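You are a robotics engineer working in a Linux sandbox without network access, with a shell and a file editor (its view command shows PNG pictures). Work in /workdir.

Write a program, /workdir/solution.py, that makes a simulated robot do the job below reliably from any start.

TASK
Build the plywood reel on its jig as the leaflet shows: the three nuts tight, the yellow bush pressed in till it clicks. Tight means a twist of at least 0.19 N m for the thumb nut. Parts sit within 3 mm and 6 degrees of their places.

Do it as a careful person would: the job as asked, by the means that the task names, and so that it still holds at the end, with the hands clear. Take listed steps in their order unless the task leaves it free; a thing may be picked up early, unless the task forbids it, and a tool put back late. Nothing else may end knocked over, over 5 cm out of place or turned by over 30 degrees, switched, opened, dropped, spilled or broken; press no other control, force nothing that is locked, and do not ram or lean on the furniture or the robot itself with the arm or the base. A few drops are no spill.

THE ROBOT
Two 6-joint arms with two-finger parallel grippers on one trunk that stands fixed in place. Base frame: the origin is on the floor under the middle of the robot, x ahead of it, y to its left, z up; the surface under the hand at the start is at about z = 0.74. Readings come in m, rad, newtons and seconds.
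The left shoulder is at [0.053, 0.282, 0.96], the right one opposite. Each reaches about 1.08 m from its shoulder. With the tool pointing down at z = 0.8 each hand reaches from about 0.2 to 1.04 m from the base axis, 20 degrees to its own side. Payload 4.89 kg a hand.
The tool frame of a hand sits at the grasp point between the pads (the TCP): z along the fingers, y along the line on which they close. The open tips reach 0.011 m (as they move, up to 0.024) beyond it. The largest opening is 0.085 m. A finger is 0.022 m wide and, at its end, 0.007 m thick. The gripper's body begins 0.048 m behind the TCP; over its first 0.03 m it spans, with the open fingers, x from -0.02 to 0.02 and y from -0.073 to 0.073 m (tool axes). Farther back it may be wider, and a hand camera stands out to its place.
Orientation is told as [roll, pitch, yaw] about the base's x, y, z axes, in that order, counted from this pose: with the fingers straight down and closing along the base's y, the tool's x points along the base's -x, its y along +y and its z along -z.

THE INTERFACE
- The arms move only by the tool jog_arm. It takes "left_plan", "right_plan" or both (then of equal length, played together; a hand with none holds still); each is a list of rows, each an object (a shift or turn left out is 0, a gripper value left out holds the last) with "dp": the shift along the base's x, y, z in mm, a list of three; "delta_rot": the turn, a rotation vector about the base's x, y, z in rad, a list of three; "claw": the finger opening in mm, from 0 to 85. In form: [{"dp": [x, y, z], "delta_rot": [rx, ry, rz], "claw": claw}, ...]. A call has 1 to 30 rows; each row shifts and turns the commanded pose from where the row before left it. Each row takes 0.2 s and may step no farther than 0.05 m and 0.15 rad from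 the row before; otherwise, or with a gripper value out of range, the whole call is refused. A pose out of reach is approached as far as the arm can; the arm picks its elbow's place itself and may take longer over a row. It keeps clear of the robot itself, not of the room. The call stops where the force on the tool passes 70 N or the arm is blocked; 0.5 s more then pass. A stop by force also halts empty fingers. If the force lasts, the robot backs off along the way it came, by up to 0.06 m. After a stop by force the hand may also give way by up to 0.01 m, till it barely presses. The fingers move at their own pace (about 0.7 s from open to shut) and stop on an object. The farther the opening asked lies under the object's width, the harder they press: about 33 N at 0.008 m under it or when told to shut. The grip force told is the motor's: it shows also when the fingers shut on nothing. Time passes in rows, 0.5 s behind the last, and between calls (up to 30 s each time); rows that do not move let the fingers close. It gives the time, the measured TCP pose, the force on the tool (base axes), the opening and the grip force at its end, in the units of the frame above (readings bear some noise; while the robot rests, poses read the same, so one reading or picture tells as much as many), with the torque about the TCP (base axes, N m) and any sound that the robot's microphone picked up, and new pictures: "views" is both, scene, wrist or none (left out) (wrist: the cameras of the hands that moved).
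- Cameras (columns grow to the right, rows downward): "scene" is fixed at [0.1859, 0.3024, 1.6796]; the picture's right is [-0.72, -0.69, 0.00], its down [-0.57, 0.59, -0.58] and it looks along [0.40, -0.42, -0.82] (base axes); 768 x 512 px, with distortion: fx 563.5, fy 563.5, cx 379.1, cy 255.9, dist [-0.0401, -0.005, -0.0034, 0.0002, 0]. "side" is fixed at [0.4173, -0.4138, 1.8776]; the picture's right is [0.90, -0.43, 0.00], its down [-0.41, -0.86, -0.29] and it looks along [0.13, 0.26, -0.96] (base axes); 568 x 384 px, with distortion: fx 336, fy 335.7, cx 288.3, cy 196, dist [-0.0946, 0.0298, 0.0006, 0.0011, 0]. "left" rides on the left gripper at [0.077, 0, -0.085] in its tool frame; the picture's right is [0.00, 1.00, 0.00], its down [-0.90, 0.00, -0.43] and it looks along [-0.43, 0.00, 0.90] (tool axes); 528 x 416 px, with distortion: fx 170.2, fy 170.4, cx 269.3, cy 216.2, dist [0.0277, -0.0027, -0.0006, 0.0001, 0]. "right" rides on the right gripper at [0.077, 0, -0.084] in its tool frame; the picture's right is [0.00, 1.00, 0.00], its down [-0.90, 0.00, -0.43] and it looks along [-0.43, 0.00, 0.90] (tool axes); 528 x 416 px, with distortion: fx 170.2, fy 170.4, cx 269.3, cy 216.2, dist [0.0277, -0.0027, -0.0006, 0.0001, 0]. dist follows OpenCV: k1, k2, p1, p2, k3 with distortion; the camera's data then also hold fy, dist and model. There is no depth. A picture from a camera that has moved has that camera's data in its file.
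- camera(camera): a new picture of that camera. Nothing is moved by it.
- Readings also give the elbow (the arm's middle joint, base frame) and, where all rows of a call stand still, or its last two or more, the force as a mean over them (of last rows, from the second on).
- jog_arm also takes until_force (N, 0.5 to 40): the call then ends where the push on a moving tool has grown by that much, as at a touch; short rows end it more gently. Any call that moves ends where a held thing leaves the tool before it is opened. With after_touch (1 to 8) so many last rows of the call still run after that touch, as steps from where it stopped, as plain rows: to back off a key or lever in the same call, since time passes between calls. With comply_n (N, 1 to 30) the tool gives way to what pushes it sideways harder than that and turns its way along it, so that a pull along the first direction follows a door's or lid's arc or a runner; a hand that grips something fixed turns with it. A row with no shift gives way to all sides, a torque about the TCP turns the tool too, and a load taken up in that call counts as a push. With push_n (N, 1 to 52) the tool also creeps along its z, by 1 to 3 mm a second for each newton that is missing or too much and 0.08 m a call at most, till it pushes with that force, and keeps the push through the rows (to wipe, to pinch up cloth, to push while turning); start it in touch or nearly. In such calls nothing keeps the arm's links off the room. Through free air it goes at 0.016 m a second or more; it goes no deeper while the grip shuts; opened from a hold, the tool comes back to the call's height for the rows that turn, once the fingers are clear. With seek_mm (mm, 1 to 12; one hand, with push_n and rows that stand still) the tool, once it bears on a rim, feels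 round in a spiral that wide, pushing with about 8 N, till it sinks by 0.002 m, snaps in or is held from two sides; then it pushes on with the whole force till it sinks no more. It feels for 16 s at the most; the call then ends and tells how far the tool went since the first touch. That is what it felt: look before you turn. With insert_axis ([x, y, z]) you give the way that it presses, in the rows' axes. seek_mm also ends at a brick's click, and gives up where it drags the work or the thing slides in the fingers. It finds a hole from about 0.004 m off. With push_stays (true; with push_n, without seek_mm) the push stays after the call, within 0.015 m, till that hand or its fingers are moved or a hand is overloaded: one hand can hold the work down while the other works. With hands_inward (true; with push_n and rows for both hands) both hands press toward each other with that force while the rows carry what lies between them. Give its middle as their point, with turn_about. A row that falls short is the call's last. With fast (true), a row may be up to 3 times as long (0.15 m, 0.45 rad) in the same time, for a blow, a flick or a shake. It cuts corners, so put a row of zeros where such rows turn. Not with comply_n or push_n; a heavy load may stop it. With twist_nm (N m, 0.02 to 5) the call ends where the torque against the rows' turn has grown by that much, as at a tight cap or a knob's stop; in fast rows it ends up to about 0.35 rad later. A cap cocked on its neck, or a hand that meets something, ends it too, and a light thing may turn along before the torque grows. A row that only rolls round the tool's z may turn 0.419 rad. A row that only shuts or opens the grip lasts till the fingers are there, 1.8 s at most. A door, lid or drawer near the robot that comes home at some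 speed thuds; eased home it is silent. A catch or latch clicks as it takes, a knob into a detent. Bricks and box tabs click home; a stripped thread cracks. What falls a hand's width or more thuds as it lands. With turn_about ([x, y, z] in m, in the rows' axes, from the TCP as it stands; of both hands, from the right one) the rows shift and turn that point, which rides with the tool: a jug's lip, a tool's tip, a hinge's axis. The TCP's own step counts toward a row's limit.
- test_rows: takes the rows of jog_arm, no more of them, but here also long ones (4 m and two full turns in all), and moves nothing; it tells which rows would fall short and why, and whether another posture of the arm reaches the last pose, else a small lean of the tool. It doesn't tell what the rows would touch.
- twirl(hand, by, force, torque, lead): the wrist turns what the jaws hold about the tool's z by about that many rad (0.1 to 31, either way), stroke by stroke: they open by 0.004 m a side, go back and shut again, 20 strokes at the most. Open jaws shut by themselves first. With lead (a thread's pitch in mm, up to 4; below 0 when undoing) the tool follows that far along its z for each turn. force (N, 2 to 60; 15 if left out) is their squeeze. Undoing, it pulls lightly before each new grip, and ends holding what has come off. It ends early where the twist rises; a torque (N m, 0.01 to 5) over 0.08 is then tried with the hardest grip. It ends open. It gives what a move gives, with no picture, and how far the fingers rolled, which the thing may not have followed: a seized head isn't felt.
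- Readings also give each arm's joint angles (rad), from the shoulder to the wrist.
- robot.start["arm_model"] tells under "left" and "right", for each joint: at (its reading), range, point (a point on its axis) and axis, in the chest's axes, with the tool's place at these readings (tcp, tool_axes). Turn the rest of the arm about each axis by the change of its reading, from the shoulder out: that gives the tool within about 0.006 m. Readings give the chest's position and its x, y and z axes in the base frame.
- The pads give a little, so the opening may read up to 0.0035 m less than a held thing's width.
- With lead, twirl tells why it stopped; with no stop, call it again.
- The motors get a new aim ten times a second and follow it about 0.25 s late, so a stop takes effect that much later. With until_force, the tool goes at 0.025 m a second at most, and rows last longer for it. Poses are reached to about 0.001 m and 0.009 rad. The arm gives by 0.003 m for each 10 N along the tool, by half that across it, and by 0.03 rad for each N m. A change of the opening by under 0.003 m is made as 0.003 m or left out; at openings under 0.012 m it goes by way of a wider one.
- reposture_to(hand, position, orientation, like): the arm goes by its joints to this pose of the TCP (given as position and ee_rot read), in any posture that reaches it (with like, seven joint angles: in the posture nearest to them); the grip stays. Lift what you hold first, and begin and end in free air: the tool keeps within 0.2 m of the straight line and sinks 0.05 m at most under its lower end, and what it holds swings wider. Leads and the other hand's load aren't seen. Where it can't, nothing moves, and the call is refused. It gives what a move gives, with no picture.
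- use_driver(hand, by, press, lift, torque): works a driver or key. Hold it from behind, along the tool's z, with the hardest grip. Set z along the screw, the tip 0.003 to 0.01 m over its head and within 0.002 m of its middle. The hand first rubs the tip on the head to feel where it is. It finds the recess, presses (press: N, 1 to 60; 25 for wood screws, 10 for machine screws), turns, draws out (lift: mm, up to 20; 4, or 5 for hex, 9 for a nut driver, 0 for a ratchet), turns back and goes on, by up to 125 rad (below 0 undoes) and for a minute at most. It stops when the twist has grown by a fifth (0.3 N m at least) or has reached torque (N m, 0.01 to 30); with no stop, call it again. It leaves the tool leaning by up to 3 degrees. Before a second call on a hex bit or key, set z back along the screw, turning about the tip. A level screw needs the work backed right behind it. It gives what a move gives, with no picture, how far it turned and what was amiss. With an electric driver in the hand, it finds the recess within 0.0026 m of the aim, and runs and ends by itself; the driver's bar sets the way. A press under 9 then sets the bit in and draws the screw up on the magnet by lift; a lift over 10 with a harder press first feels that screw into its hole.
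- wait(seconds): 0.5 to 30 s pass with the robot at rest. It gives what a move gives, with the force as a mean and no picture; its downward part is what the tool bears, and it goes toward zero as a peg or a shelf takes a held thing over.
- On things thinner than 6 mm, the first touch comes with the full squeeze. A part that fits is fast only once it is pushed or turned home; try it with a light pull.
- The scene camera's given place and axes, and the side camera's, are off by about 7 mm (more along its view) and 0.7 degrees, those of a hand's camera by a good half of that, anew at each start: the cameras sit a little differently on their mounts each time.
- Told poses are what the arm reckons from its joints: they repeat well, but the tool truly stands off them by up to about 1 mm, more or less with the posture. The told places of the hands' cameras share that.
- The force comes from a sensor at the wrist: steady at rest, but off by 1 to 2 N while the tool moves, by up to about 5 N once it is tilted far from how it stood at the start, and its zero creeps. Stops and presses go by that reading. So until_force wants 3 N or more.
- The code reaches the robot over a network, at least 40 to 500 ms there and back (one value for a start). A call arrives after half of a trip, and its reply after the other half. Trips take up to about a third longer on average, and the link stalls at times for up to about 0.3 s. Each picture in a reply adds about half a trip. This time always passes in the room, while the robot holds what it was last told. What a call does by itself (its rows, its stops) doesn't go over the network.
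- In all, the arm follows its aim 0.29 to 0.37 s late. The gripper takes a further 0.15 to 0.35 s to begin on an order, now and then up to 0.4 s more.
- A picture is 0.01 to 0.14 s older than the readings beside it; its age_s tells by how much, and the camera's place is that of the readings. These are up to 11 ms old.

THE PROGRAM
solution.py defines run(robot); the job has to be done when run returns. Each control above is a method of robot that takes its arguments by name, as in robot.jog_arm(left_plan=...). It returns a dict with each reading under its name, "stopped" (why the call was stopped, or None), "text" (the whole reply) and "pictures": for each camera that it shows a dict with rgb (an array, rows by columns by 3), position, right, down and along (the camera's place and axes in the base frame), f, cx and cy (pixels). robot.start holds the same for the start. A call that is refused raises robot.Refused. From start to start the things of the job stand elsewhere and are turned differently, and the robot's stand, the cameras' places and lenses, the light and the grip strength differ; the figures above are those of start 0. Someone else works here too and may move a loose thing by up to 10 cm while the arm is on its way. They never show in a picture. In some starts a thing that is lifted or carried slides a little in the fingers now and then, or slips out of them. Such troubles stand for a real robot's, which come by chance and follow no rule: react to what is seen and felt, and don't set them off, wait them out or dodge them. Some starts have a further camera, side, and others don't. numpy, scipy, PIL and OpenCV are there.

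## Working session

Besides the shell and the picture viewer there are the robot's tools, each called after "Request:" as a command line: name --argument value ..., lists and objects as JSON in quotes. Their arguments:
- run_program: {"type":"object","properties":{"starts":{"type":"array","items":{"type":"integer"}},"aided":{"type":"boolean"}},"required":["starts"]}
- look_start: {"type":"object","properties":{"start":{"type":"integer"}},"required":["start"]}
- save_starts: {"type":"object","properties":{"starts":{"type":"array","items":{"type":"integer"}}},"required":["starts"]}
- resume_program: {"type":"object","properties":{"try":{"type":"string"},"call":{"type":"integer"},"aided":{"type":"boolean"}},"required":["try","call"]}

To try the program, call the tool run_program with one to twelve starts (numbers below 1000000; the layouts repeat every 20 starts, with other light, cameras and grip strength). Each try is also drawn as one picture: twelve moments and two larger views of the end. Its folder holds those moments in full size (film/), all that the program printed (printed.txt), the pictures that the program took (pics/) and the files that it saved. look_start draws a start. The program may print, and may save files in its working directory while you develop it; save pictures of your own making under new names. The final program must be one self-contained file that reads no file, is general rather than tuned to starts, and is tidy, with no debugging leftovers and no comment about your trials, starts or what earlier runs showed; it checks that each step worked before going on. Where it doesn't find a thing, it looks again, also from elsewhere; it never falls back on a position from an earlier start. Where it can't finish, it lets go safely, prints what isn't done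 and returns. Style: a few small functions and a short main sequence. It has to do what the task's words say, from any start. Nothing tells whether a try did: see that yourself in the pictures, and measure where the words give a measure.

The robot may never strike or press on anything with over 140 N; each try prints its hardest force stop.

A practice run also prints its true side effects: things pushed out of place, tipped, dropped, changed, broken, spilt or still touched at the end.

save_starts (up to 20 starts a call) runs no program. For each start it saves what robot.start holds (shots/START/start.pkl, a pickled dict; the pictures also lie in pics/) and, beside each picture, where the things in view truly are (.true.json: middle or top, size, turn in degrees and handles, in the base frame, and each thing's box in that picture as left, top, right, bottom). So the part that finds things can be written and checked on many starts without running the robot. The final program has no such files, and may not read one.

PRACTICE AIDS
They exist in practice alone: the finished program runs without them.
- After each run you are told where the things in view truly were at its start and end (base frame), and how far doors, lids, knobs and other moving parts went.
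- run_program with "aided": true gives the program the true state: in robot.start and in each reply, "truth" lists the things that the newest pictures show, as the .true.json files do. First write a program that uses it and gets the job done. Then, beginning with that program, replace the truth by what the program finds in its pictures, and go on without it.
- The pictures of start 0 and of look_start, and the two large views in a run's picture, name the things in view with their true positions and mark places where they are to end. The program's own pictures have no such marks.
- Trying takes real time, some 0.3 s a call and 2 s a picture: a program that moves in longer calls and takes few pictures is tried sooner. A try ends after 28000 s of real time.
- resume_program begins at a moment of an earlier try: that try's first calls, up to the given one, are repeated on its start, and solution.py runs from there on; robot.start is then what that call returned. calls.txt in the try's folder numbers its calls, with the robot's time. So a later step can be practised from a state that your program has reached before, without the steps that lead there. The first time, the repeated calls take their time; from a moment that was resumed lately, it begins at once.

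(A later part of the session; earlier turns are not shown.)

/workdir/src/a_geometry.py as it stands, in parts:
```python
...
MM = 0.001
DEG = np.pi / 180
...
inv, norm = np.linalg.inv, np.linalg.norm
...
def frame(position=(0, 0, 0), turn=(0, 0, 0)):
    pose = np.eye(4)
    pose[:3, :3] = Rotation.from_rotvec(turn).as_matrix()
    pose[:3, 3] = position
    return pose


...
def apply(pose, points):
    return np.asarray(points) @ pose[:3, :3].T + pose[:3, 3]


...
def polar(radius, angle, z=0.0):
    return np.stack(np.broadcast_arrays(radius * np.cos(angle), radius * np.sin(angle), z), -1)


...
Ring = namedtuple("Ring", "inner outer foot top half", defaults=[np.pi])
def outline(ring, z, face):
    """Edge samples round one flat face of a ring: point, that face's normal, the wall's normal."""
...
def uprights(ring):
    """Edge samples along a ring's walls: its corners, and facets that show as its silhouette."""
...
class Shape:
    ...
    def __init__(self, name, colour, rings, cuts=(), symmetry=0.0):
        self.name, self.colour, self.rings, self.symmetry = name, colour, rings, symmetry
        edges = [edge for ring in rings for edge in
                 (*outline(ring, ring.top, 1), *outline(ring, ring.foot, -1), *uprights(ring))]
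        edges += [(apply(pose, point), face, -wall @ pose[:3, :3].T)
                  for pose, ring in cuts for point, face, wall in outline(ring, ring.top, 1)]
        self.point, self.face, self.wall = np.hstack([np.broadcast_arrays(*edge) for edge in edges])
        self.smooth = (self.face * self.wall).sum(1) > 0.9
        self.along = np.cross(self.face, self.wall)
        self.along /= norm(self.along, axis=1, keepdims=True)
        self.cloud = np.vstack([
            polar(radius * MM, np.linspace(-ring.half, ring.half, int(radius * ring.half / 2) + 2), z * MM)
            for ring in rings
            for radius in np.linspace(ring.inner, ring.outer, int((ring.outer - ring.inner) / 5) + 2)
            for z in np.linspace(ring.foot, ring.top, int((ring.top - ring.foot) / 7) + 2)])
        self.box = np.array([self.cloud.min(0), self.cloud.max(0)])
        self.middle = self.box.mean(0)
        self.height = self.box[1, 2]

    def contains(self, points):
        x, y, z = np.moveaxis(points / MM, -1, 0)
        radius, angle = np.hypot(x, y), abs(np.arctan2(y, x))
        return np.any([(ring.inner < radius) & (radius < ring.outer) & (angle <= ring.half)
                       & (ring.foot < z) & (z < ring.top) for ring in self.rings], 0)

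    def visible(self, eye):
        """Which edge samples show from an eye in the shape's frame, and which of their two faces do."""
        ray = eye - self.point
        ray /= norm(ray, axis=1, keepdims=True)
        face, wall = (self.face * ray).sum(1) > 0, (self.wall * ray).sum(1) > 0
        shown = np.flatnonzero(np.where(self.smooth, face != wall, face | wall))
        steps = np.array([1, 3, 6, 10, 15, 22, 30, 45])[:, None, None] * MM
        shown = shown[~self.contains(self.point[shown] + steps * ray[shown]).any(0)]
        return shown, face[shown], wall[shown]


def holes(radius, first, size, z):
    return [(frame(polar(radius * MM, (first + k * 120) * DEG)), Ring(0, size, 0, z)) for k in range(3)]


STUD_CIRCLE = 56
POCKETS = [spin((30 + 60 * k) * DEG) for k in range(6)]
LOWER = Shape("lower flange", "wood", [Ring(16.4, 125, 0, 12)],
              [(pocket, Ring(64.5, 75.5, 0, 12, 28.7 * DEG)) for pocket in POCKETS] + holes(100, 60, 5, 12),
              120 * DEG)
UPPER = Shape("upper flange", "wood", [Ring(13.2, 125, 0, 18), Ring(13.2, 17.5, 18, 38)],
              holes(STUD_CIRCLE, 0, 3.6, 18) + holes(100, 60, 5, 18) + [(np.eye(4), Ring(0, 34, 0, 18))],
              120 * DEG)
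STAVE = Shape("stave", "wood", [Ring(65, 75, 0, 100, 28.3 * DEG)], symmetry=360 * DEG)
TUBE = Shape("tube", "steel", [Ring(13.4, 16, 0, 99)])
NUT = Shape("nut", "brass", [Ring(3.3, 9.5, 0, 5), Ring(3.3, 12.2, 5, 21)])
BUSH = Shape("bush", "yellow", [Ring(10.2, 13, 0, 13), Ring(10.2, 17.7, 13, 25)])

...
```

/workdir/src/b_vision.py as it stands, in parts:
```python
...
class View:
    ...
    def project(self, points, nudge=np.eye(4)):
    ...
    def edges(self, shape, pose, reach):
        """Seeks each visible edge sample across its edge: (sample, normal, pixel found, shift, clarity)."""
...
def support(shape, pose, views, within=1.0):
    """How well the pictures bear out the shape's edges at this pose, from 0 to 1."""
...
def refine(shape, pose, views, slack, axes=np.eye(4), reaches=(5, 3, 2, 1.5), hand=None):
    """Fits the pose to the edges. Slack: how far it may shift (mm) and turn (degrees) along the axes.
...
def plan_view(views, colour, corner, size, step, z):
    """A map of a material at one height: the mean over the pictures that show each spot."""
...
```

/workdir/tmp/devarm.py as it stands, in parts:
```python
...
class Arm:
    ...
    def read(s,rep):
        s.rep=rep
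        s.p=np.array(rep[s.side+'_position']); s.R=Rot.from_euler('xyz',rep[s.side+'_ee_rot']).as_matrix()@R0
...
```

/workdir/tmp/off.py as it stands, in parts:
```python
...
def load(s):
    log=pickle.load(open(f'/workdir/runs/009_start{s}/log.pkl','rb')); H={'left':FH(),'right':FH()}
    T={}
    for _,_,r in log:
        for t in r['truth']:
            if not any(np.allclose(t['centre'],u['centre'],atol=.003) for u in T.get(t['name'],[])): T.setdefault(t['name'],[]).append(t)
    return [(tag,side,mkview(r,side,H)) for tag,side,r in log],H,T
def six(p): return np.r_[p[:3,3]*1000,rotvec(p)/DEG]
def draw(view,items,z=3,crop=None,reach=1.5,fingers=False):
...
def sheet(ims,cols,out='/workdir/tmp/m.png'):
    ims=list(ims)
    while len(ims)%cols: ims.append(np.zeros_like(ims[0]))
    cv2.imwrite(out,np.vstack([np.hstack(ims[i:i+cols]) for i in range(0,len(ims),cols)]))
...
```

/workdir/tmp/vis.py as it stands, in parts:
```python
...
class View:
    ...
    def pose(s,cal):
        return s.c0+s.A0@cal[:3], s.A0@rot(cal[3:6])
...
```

View /workdir/tmp/m.png

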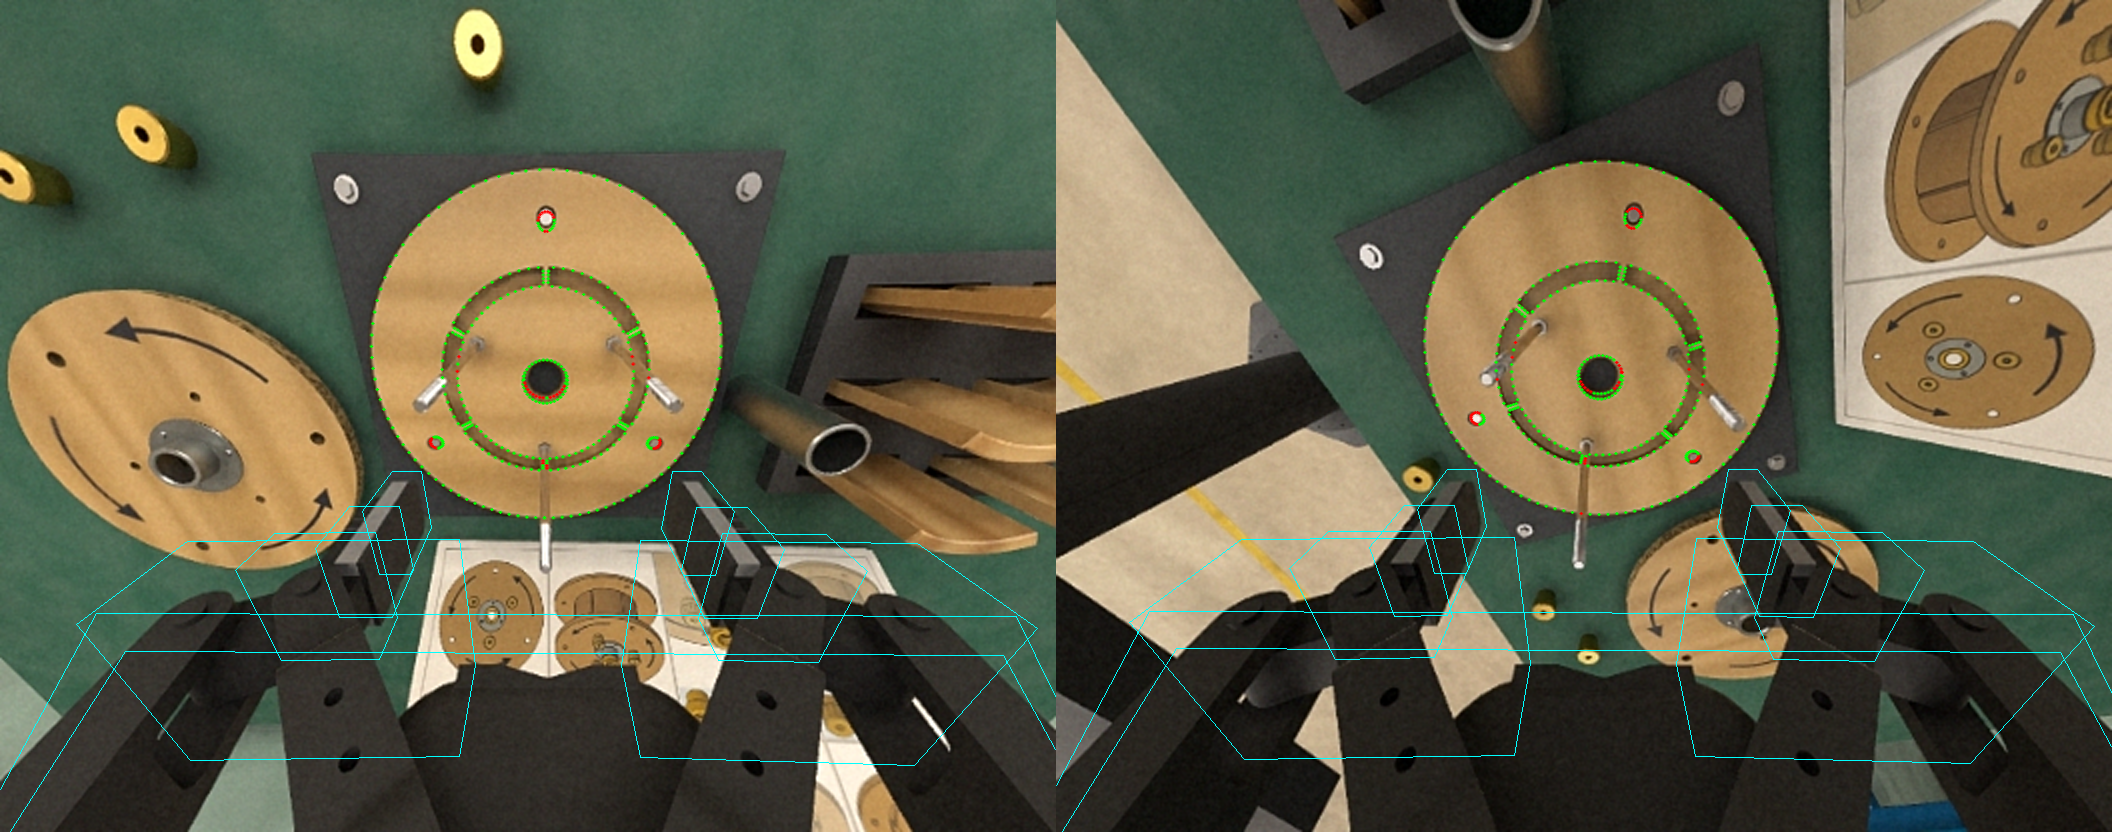

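```bash
cd /workdir && cat >> tmp/off.py <<'E'
def calibrate_off(V,H,T):
    j=T['lower reel flange'][0]['centre']; out={}
    for side in H:
        vs=[v for t,s,v in V if t in('cal','survey') and s==side]
        p=frame([j[0]+.004,j[1]-.003,.75])
        p=refine(LOWER,p,vs,(10,10,1,.05,.05,.5),reaches=(12,8,5,3,2),hand=H[side])
        out[side]=refine(LOWER,p,vs,(10,10,1,.05,.05,2),reaches=(2,1.5,1.5),hand=H[side])
    return out
def wallmiss(shape,pose,views,reach=2):
    """per sample: how far (mm) the real edge lies outward along the wall normal"""
    rows=[]
    for v in views:
        shown,n,found,shift,cl=v.edges(shape,pose,reach)
        P=apply(pose,shape.point[shown]); W=shape.wall[shown]@pose[:3,:3].T
        g=((v.project(P+1e-4*W)-v.project(P))*n).sum(1)*10
        gz=((v.project(P+1e-4*pose[:3,2])-v.project(P))*n).sum(1)*10
        ok=(cl>.3)&(abs(g)>.3)
        rows.append(np.c_[shown,shift,g,gz][ok])
    return np.vstack(rows)
def groups(shape,rows,minn=15):
    i=rows[:,0].astype(int); r=np.hypot(*shape.point[i,:2].T)*1000; z=shape.point[i,2]*1000
    radial=abs((shape.wall[i,:2]*shape.point[i,:2]).sum(1))/(r/1000)>.9999
    key=[('sm',round(a,1),0) if shape.smooth[k] else (('arc' if abs(shape.face[k,2])>.5 else 'v'),round(a,1),round(b,1) if abs(shape.face[k,2])>.5 else 0) if c else ('other',round(a/20)*20,round(b,1) if abs(shape.face[k,2])>.5 else -1) for k,a,b,c in zip(i,r,z,radial)]
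    for k in sorted(set(key)):
        m=np.array([q==k for q in key])
        if m.sum()<minn: continue
        A=rows[m][:,2:4]; y=rows[m][:,1]; w=np.ones(len(y))
        for _ in range(8):
            x=np.linalg.solve((A.T*w)@A+np.eye(2)*.3,(A.T*w)@y); w=1/(1+((y-A@x)/.3)**2)
        print('   ',k,m.sum(),'dr(med) %.2f'%np.median(y/A[:,0]),'dr,dz',x)
E
cat > tmp/t2.py <<'E'
exec(open('tmp/off.py').read())
R={k:[] for k in ('lower','upper','nut','bush','tube','stave')}; ims=[]; pins=[]
for s in (21,22,25,27,33,35):
    V,H,T=load(s); J=calibrate_off(V,H,T); j=T['lower reel flange'][0]['centre']
    print(s,[six(J[k])[[0,1,2,5]]-[j[0]*1000,j[1]*1000,750,0] for k in J])
    for side in H: R['lower'].append(wallmiss(LOWER,J[side],[v for t_,s_,v in V if t_=='cal' and s_==side][2:]))
    get=lambda *tags,side=None:[v for t_,s_,v in V if t_ in tags and side in (None,s_)]
    u=T['upper reel flange'][-1]; p=frame([*u['centre'][:2],.74],(0,0,(u['yaw']+210)*DEG)); vs=get('upper')
    q=refine(UPPER,p,vs,(3,3,3,.05,.05,3)); print('  upper',six(q)-six(p),support(UPPER,q,vs)); R['upper'].append(wallmiss(UPPER,q,vs)); a=draw(vs[-1],[(UPPER,q)],crop=330)
    row=[a]
    for name,shape,tag in (('thumb nut',NUT,'nut'),('arbor bush',BUSH,'bush'),('arbor tube',TUBE,'tube')):
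        vs=get(tag); c=min((t['centre'] for t in T[name]),key=lambda c:norm(c[:2]-vs[0].tool[:2,3])); p=frame([*c[:2],.74])
        q=refine(shape,p,vs,(3,3,.3,.05,.05,.01),reaches=(3,2,1.5)); print('  ',tag,(six(q)-six(p))[:3],support(shape,q,vs)); R[tag].append(wallmiss(shape,q,vs)); row.append(draw(vs[-1],[(shape,q)],z=6,crop=330))
    vs=get('rack')
    for k,t in enumerate(T['barrel stave'][:6]):
        p=frame([t['centre'][0]-.0661,t['centre'][1],.746]); q=refine(STAVE,p,vs,(3,3,.3,.5,.5,2),reaches=(3,2,1.5)); R['stave'].append(wallmiss(STAVE,q,vs))
        if k in(0,5): print('   stave',(apply(q,STAVE.middle)-t['centre'])*1000,six(q)[3:],support(STAVE,q,vs)); row.append(draw(vs[-1],[(STAVE,q)],z=4,crop=330))
    if s in (21,27,33): ims+=row
for k,sh in zip(R,(LOWER,UPPER,NUT,BUSH,TUBE,STAVE)):
    print(k); groups(sh,np.vstack(R[k]))
sheet(ims,6)
E
python3 tmp/t2.py
```

```text
21 [array([-1.09, -0.26, -1.78, -0.04]), array([-0.5 , -0.9 , -0.16,  0.06])]
  upper [-0.6  -0.65 -0.15 -0.01  0.   -0.37] 0.7578845649751146
   nut [-1.26 -0.16 -0.01] 0.849706861650293
   bush [-2.75 -0.44 -0.03] 0.7074276449199318
   tube [-2.26 -0.52 -0.16] 0.7361826108764539
   stave [-1.    0.16  0.  ] [-0.06 -0.6   0.48] 0.7106368151285145
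   stave [-1.73 -0.29 -0.22] [-0.49 -0.84  0.23] 0.7826017583703914
22 [array([ 0.05, -0.35, -0.55,  0.09]), array([-0.6 , -0.28,  0.85, -0.04])]
  upper [-0.24 -0.26  1.12  0.02 -0.   -0.45] 0.771907172878312
   nut [-0.68 -0.03 -0.01] 0.8678892176797666
   bush [ 0.01 -0.48 -0.03] 0.7926643547544525
   tube [ 0.2  -0.32 -0.1 ] 0.7927784485275945
   stave [ 0.31 -0.82 -0.35] [0.1  0.11 0.25] 0.7918103798698872
   stave [-0.13 -0.69 -0.19] [-0.23 -0.65  0.22] 0.868497570788754
25 [array([0.27, 0.02, 0.79, 0.15]), array([ 0.24, -0.75, -0.67, -0.04])]
  upper [ 0.48 -0.27 -0.63  0.01  0.    0.32] 0.7484129350619517
   nut [ 0.04 -0.29 -0.02] 0.8394680776615338
   bush [ 0.23  0.11 -0.  ] 0.7307829209328988
   tube [0.54 0.18 0.04] 0.5747421060008725
   stave [ 0.22 -0.03 -0.2 ] [-0.05 -0.28  0.23] 0.7546994367665902
   stave [ 0.25 -0.02 -0.1 ] [-0.38 -0.57  0.17] 0.8305881895299152
27 [array([ 0.74,  0.3 , -1.21, -0.03]), array([-0.31,  0.11,  0.16, -0.15])]
  upper [-0.74  0.99  0.52 -0.01 -0.01  0.01] 0.7382450096936012
   nut [-0.86  0.36 -0.  ] 0.861794252111052
   bush [-0.58  1.41 -0.  ] 0.7108372884382297
   tube [-0.48  1.04 -0.06] 0.7628304754992697
   stave [0.34 0.69 0.03] [-0.05 -0.72  0.37] 0.7011484203131884
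   stave [ 0.09  0.49 -0.19] [-0.35 -0.79  0.43] 0.7938276407928158
33 [array([-0.61, -0.08,  0.03, -0.05]), array([-1.38, -0.37, -0.04, -0.12])]
  upper [-1.26  0.33 -0.34  0.   -0.01 -0.18] 0.7384314772776848
   nut [-1.76  0.02 -0.02] 0.8390370928867708
   bush [-1.07  0.4  -0.  ] 0.7451299243102167
   tube [-0.8   0.25 -0.05] 0.8460268411555895
   stave [-0.28  0.06 -0.32] [0.   0.09 0.14] 0.7776487371254515
   stave [-0.62 -0.02 -0.2 ] [-0.35 -0.64  0.16] 0.8640322044337222
35 [array([ 0.69, -0.22,  1.09,  0.04]), array([ 0.48, -1.12,  0.02, -0.02])]
  upper [ 0.19 -0.69 -0.16 -0.   -0.03  0.32] 0.7184889125480755
   nut [-0.31 -1.29 -0.01] 0.8154083896468071
   bush [0.37 0.93 0.04] 0.7777444566230164
   tube [1.   0.37 0.08] 0.8671430753373676
   stave [ 0.74 -0.43 -0.15] [-0.01 -0.15  0.18] 0.893466105833192
   stave [ 0.95 -0.65 -0.07] [-0.04 -0.41  0.17] 0.8512075659319943
lower
    ('arc', np.float64(16.4), np.float64(0.0)) 661 dr(med) 1.01 dr,dz [-0.01 -4.51]
    ('arc', np.float64(16.4), np.float64(12.0)) 1292 dr(med) 0.11 dr,dz [0.17 0.46]
    ('arc', np.float64(64.5), np.float64(12.0)) 2508 dr(med) -0.05 dr,dz [-0.04 -0.02]
    ('arc', np.float64(75.5), np.float64(12.0)) 2544 dr(med) -0.18 dr,dz [-0.14  0.13]
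    ('arc', np.float64(125.0), np.float64(12.0)) 3547 dr(med) -0.04 dr,dz [-0.05  0.02]
    ('other', 60, np.float64(12.0)) 861 dr(med) 0.32 dr,dz [ 0.31 -0.04]
    ('other', 80, np.float64(12.0)) 861 dr(med) 0.26 dr,dz [ 0.24 -0.2 ]
    ('other', 100, np.float64(12.0)) 1935 dr(med) -0.95 dr,dz [-1.08  2.88]
upper
    ('arc', np.float64(13.2), np.float64(0.0)) 81 dr(med) -1.74 dr,dz [-1.5   0.82]
    ('arc', np.float64(13.2), np.float64(18.0)) 215 dr(med) -0.29 dr,dz [-0.78 -0.93]
    ('arc', np.float64(13.2), np.float64(38.0)) 384 dr(med) -0.63 dr,dz [-0.57 -1.74]
    ('arc', np.float64(17.5), np.float64(18.0)) 161 dr(med) -0.80 dr,dz [-0.78 -0.13]
    ('arc', np.float64(17.5), np.float64(38.0)) 420 dr(med) 0.21 dr,dz [ 0.45 -1.51]
    ('arc', np.float64(34.0), np.float64(18.0)) 623 dr(med) -0.41 dr,dz [-0.18  1.71]
    ('arc', np.float64(125.0), np.float64(18.0)) 1036 dr(med) -0.03 dr,dz [-0.11  0.2 ]
    ('other', 60, np.float64(18.0)) 600 dr(med) 0.00 dr,dz [-0.05 -0.92]
    ('other', 100, np.float64(18.0)) 564 dr(med) 0.11 dr,dz [0.04 1.98]
    ('sm', np.float64(17.5), 0) 84 dr(med) -0.23 dr,dz [-0.22 -0.  ]
nut
    ('arc', np.float64(3.3), np.float64(21.0)) 96 dr(med) 0.00 dr,dz [0.03 0.46]
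    ('arc', np.float64(12.2), np.float64(5.0)) 71 dr(med) -0.45 dr,dz [-0.64 -0.61]
    ('arc', np.float64(12.2), np.float64(21.0)) 186 dr(med) 0.03 dr,dz [ 0.03 -0.34]
    ('sm', np.float64(12.2), 0) 30 dr(med) -0.60 dr,dz [-0.49 -0.  ]
bush
    ('arc', np.float64(10.2), np.float64(0.0)) 48 dr(med) -0.77 dr,dz [-0.75  0.03]
    ('arc', np.float64(10.2), np.float64(13.0)) 103 dr(med) -0.44 dr,dz [-0.45 -0.68]
    ('arc', np.float64(10.2), np.float64(25.0)) 168 dr(med) -0.05 dr,dz [-0.06  0.2 ]
    ('arc', np.float64(17.7), np.float64(13.0)) 86 dr(med) -1.47 dr,dz [-1.22  1.53]
    ('arc', np.float64(17.7), np.float64(25.0)) 222 dr(med) -0.01 dr,dz [ 0.15 -0.76]
    ('sm', np.float64(17.7), 0) 60 dr(med) -0.11 dr,dz [-0.13  0.  ]
tube
    ('arc', np.float64(13.4), np.float64(99.0)) 197 dr(med) 0.03 dr,dz [ 0.03 -0.03]
    ('arc', np.float64(16.0), np.float64(0.0)) 67 dr(med) -0.34 dr,dz [-0.33 -0.03]
    ('arc', np.float64(16.0), np.float64(99.0)) 196 dr(med) -0.04 dr,dz [-0.06 -0.12]
    ('sm', np.float64(16.0), 0) 127 dr(med) -0.08 dr,dz [-0.06  0.  ]
stave
    ('arc', np.float64(65.0), np.float64(0.0)) 524 dr(med) -0.42 dr,dz [-0.03  1.88]
    ('arc', np.float64(65.0), np.float64(100.0)) 807 dr(med) 0.03 dr,dz [ 0.04 -0.37]
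    ('arc', np.float64(75.0), np.float64(0.0)) 179 dr(med) -0.54 dr,dz [-0.34  2.43]
    ('arc', np.float64(75.0), np.float64(100.0)) 830 dr(med) -0.27 dr,dz [-0.19 -0.4 ]
    ('other', 60, -1) 1920 dr(med) -0.12 dr,dz [-0.15 -0.  ]
    ('other', 60, np.float64(0.0)) 99 dr(med) -0.40 dr,dz [-0.29  0.92]
    ('other', 60, np.float64(100.0)) 258 dr(med) -0.32 dr,dz [-0.32  0.05]
    ('other', 80, -1) 1236 dr(med) -0.16 dr,dz [-0.11  0.  ]
    ('other', 80, np.float64(0.0)) 115 dr(med) -0.61 dr,dz [-0.47  0.95]
    ('other', 80, np.float64(100.0)) 256 dr(med) -0.16 dr,dz [-0.09 -0.52]
    ('sm', np.float64(75.0), 0) 74 dr(med) -0.24 dr,dz [-0.2  0. ]
```

View /workdir/tmp/m.png

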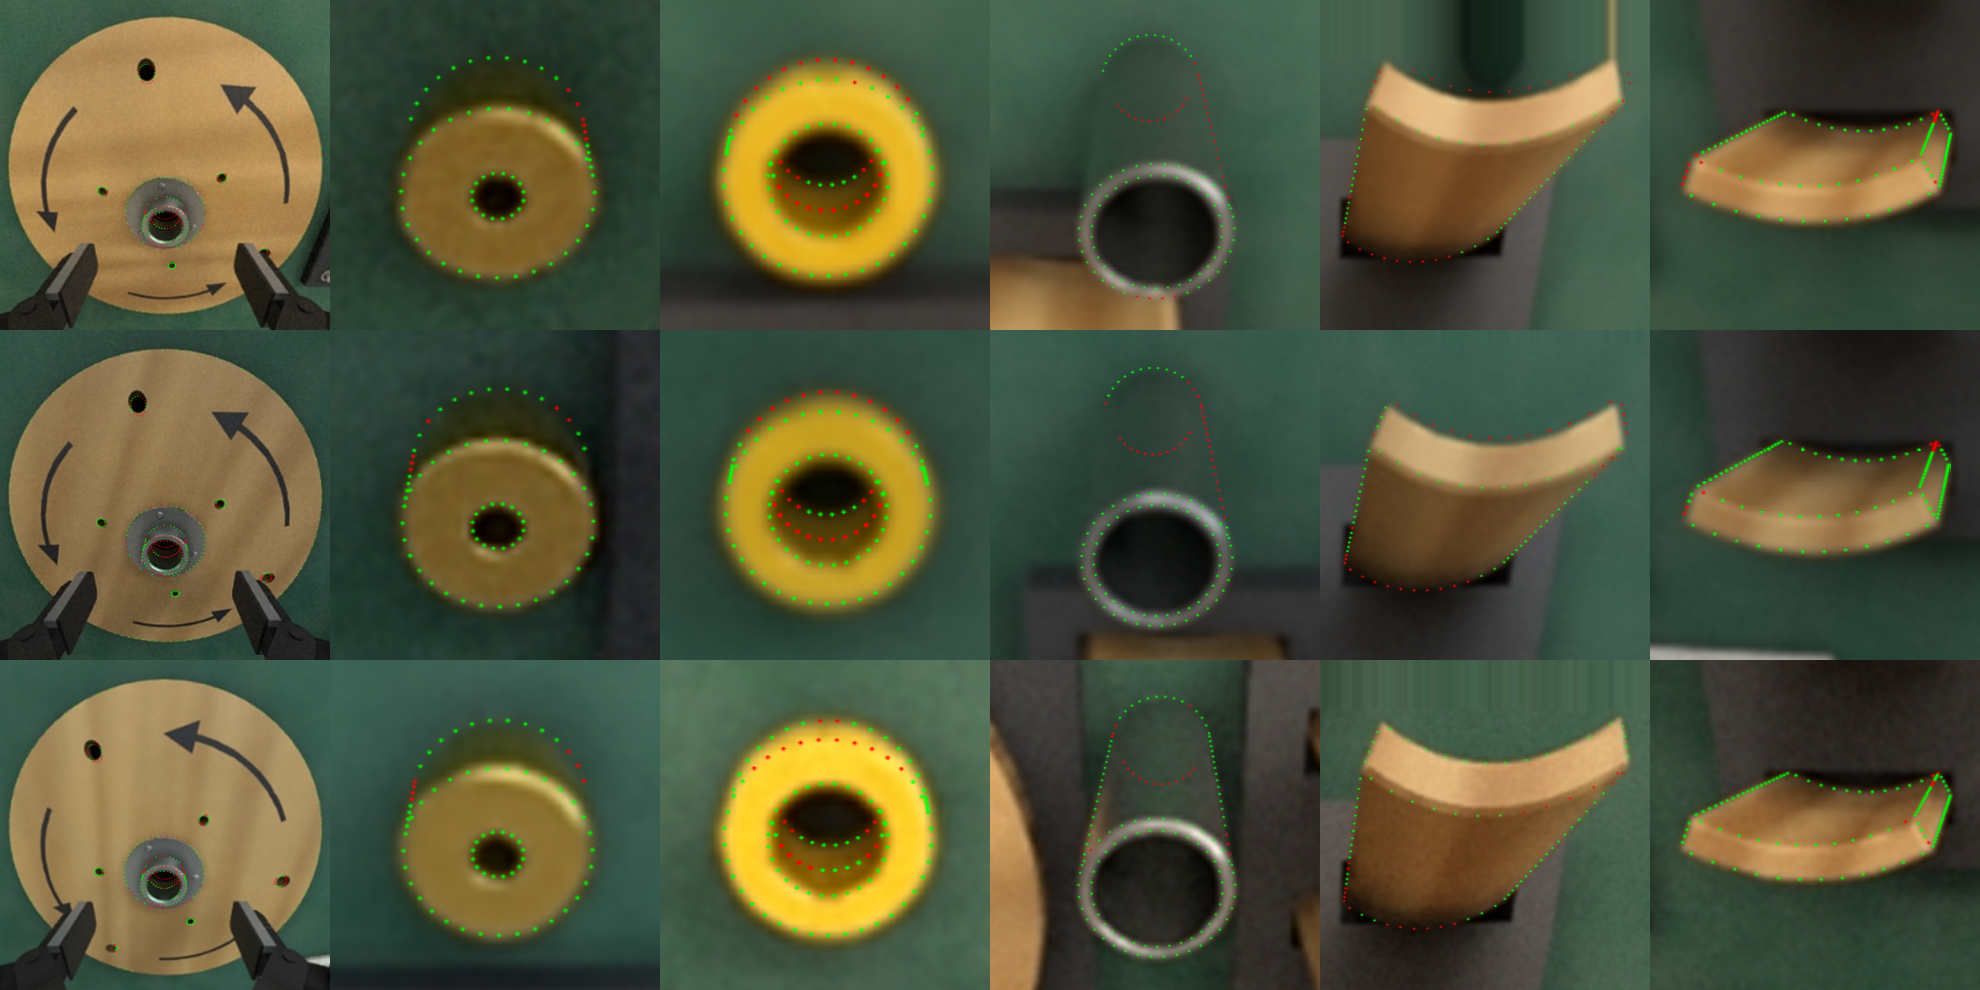

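```bash
cd /workdir && python3 - <<'E'
import re
s=open('src/a_geometry.py').read()
s=s.replace('''        edges = [edge for ring in rings for edge in
                 (*outline(ring, ring.top, 1), *outline(ring, ring.foot, -1), *uprights(ring))]
''','''        edges = [edge for ring in rings for edge in
                 (*outline(ring, ring.top, 1), *outline(ring, ring.foot, -1), *uprights(ring))]
''')
s=s.replace('''        self.point, self.face, self.wall = np.hstack([np.broadcast_arrays(*edge) for edge in edges])
''','''        point, face, wall = edges = np.hstack([np.broadcast_arrays(*edge) for edge in edges])
        covered = self.contains(point + 0.5 * MM * (face - wall)) & (face[:, 2] != 0)
        self.point, self.face, self.wall = edges[:, ~covered]
''')
s=s.replace('''        steps = np.array([1, 3, 6, 10, 15, 22, 30, 45])[:, None, None] * MM
        shown = shown[~self.contains(self.point[shown] + steps * ray[shown]).any(0)]
''','''        steps = np.geomspace(1, 90, 14)[:, None, None] * MM
        hidden = self.contains(self.point[shown] + steps * ray[shown]).any(0)
        in_bore = ~face[shown] & ((self.wall[shown] * self.point[shown]).sum(1) < 0) & (self.rings[0].half == np.pi)
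        shown = shown[~hidden & ~in_bore]
''')
s=s.replace('Ring(64.5, 75.5, 0, 12, 28.7 * DEG)) for pocket in POCKETS] + holes(100, 60, 5, 12)','Ring(64.5, 75.6, 0, 12, 28.5 * DEG)) for pocket in POCKETS] + holes(102, 60, 5.3, 12)')
s=s.replace('''[Ring(13.2, 125, 0, 18), Ring(13.2, 17.5, 18, 38)],
              holes(STUD_CIRCLE, 0, 3.6, 18) + holes(100, 60, 5, 18) + [(np.eye(4), Ring(0, 34, 0, 18))],''','''[Ring(13.5, 125, 0, 18), Ring(13.5, 17.5, 18, 37.5)],
              holes(STUD_CIRCLE, 0, 3.6, 18) + holes(102, 60, 5.3, 18) + [(np.eye(4), Ring(0, 34.2, 0, 20))],''')
s=s.replace('Ring(65, 75, 0, 100, 28.3 * DEG)','Ring(65, 74.8, 0, 99.8, 28.2 * DEG)').replace('Ring(16.4, 125','Ring(16.3, 125')
s=s.replace('[Ring(10.2, 13, 0, 13), Ring(10.2, 17.7, 13, 25)]','[Ring(10.2, 13.2, 0, 15), Ring(10.2, 17.7, 15, 25)]')
open('src/a_geometry.py','w').write(s)
E
cat > tmp/t3.py <<'E'
exec(open('tmp/off.py').read())
ims=[]
for s in (21,27,35):
    V,H,T=load(s); J=calibrate_off(V,H,T)
    vs=[v for t,_,v in V if t in('survey','cal')]
    for z,cols in ((.74,('paper','table','dark')),(.762,('brass','yellow','wood')),(.842,('steel',None,'wood'))):
        t=time.time()
        m=np.dstack([plan_view(vs,c,(.32,-.66),(240,400),.003,z) if c else np.zeros((240,400)) for c in cols])
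        ims.append(cv2.resize((m*255).astype(np.uint8),None,fx=1.6,fy=1.6))
    print(time.time()-t)
sheet(ims,3)
E
python3 tmp/t3.py
```

```text
2.2183139324188232
2.13737154006958
3.233430862426758
```

View /workdir/tmp/m.png

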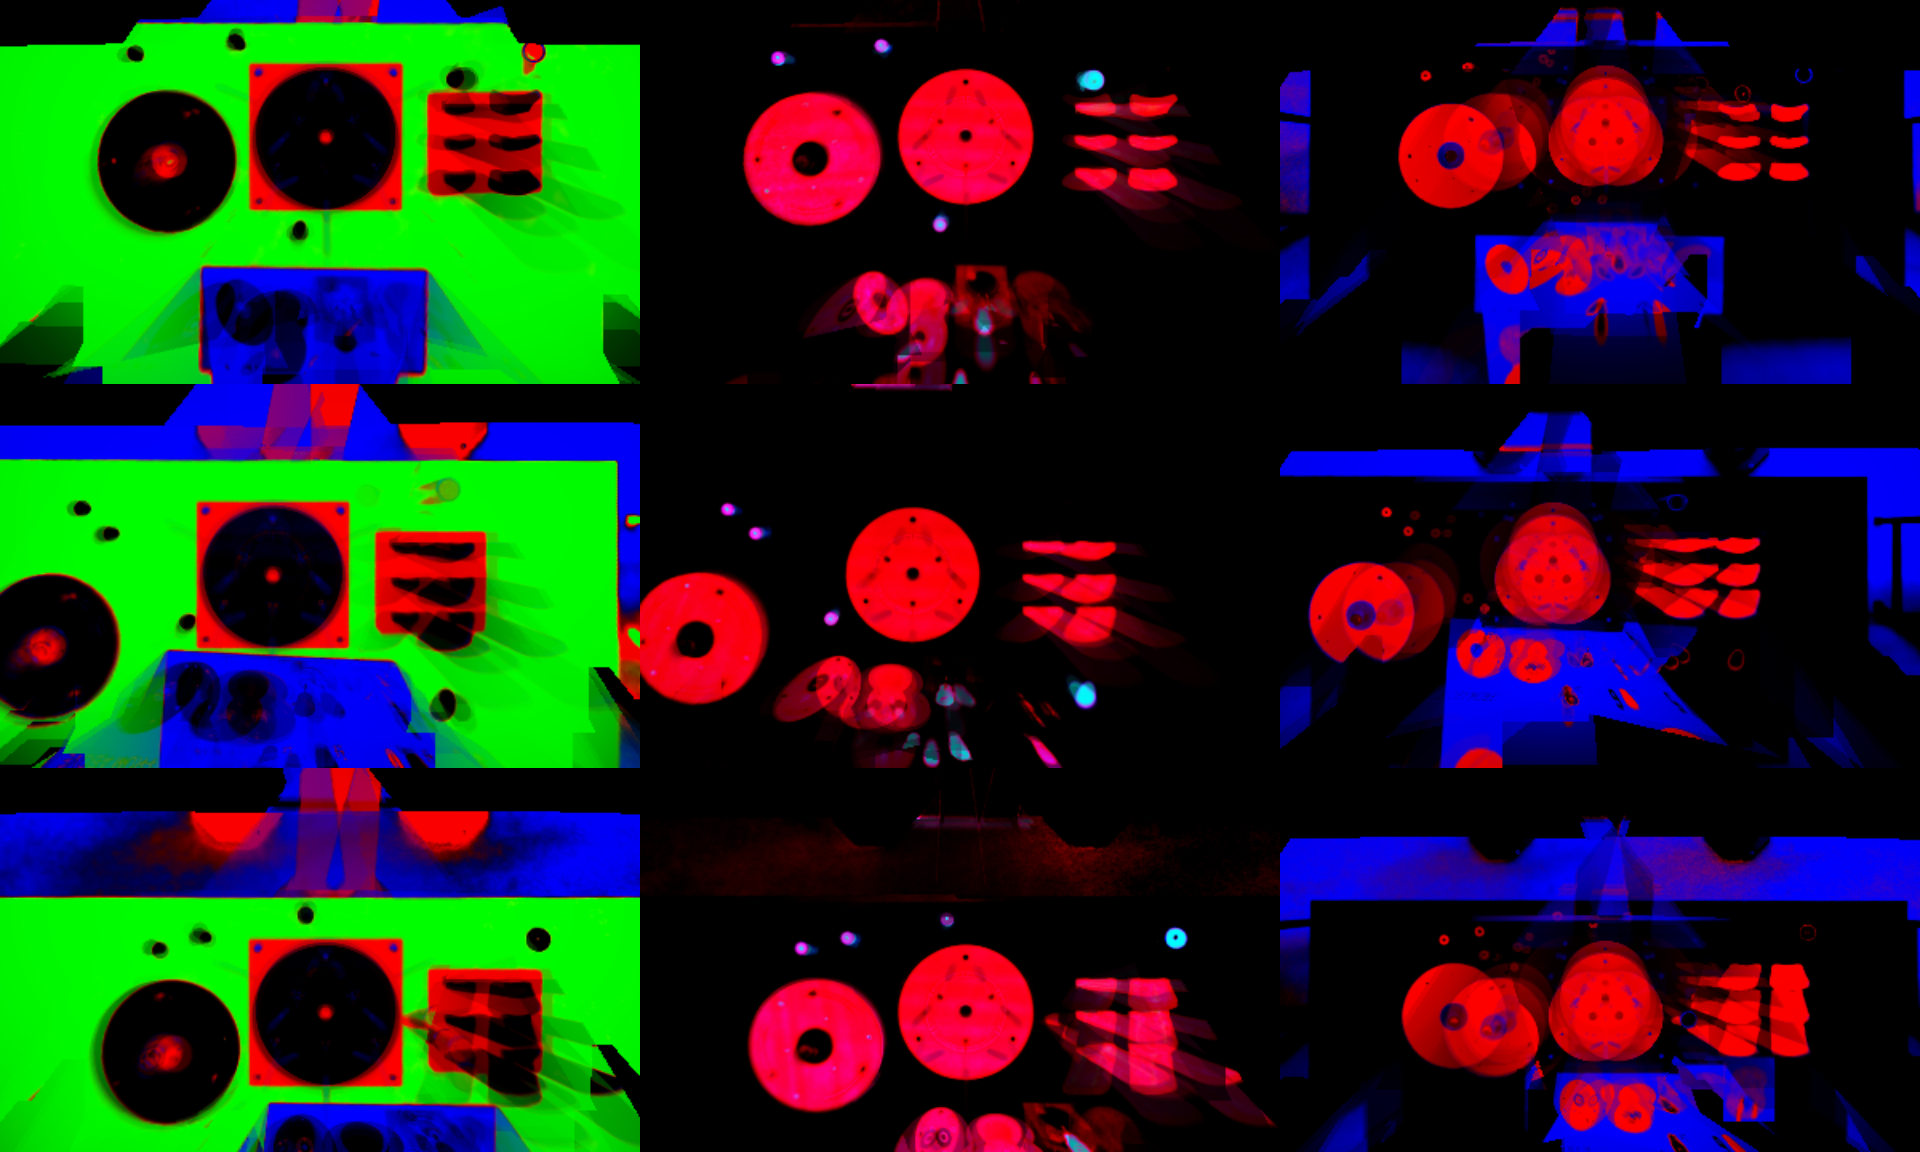

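```bash
cd /workdir
cat > tmp/t4.py <<'E'
exec(open('tmp/off.py').read())
for s in (21,27):
    V,H,T=load(s)
    for side in H:
        A=np.array([six(inv([v for t,q,v in V if q==side][0].told)@[v for t,q,v in V if q==side][0].tool@inv(v.tool)@v.told) for t,q,v in V if q==side]); print(s,side,A.std(0),abs(A).max(0))
for n in (0,5,11,15):
    st=pickle.load(open(f'shots/{n}/start.pkl','rb')); print(n,st['chest position'],st['left_position'],st['right_position'])
m=st['arm_model']['left']
print({k:v for k,v in m.items() if k!='joints'})
for j in m.get('joints',[]): print(j)
# rack height, plate, leaflet lean
V,H,T=load(27); J=calibrate_off(V,H,T); v=[v for t,q,v in V if t=='cal' and q=='right'][2]
s=np.mean([t['centre'] for t in T['barrel stave'][:6]],0); j=J['right'][:3,3]
im=cv2.resize(v.picture['rgb'][...,::-1].copy(),None,fx=3,fy=3,interpolation=cv2.INTER_CUBIC)
def line(a,b,c):
    p=v.project(np.linspace(a,b,20)); cv2.polylines(im,[((p+.5)*3).astype(np.int32)],False,c,1)
for z,c in ((.74,(0,0,255)),(.76,(0,255,0)),(.77,(255,255,0))): line([s[0]-.093,s[1]-.105,z],[s[0]+.093,s[1]-.105,z],c); line([s[0]-.093,s[1]-.105,z],[s[0]-.093,s[1]+.105,z],c)
line([j[0]-.135,j[1]-.14,.75],[j[0]-.135,j[1]+.14,.75],(0,0,255)); line([j[0]-.135,j[1]-.14,.75],[j[0]+.135,j[1]-.14,.75],(0,0,255))
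for k in range(3):
    p=apply(J['right'],polar(.056,k*120*DEG)); line([*p[:2],.762],[*p[:2],.886],(255,0,255))
cv2.imwrite('tmp/m.png',im[150:950,350:])
E
python3 tmp/t4.py; df -h /workdir | tail -1
```

```text
21 left [0.18 0.1  0.16 0.06 0.04 0.04] [0.5  0.18 0.58 0.14 0.12 0.08]
21 right [0.43 0.39 0.2  0.05 0.06 0.05] [1.4  1.   0.66 0.1  0.21 0.15]
27 left [0.24 0.17 0.11 0.03 0.05 0.02] [0.72 0.31 0.19 0.08 0.11 0.06]
27 right [0.3  0.31 0.25 0.04 0.04 0.03] [0.9  0.96 0.46 0.11 0.1  0.13]
0 [-0.0001, 0.0, 0.9602] [0.6444, 0.2563, 1.0069] [0.5166, -0.2173, 1.0839]
5 [0.0, 0.0, 0.9599] [0.6471, 0.2644, 1.0955] [0.5423, -0.141, 1.0452]
11 [-0.0001, 0.0, 0.96] [0.5331, 0.1726, 1.0116] [0.5971, -0.2691, 1.0703]
15 [0.0001, 0.0001, 0.96] [0.5605, 0.2465, 1.0539] [0.6919, -0.25, 0.991]
{'at': [0.07749, 0.07086, 0.0, 1.72596, 1.79664, 1.57045, 0.07662], 'range': [[-2.96706, 2.96706], [-1.65806, 1.95477], [0.0, 0.0], [0.03491, 2.86234], [-1.15192, 4.76475], [-2.96706, 2.96706], [-3.05433, 3.05433]], 'point': [[0.06, 0.42, 0.0], [0.0493, 0.2824, 0.0], [0.0493, 0.2824, 0.0], [0.0894, 0.4107, 0.4239], [0.4703, 0.3811, 0.3361], [0.4605, 0.2545, 0.3361], [0.5602, 0.2467, 0.2362]], 'axis': [[0.0, 0.0, -1.0], [0.0774, 0.997, 0.0], [0.0, 0.0, 0.0], [0.0774, 0.997, 0.0], [-0.0774, -0.997, 0.0], [0.997, -0.0774, 0.0001], [0.0, 0.0003, 1.0]], 'slides': [False, False, False, False, False, False, False], 'tcp': [0.5602, 0.2467, 0.0941], 'tool_axes': [[-1.0, 0.0009, 0.0], [0.0009, 1.0, -0.0003], [0.0, -0.0003, -1.0]]}
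/dev/vda        252G  1.8G   80G   3% /
```

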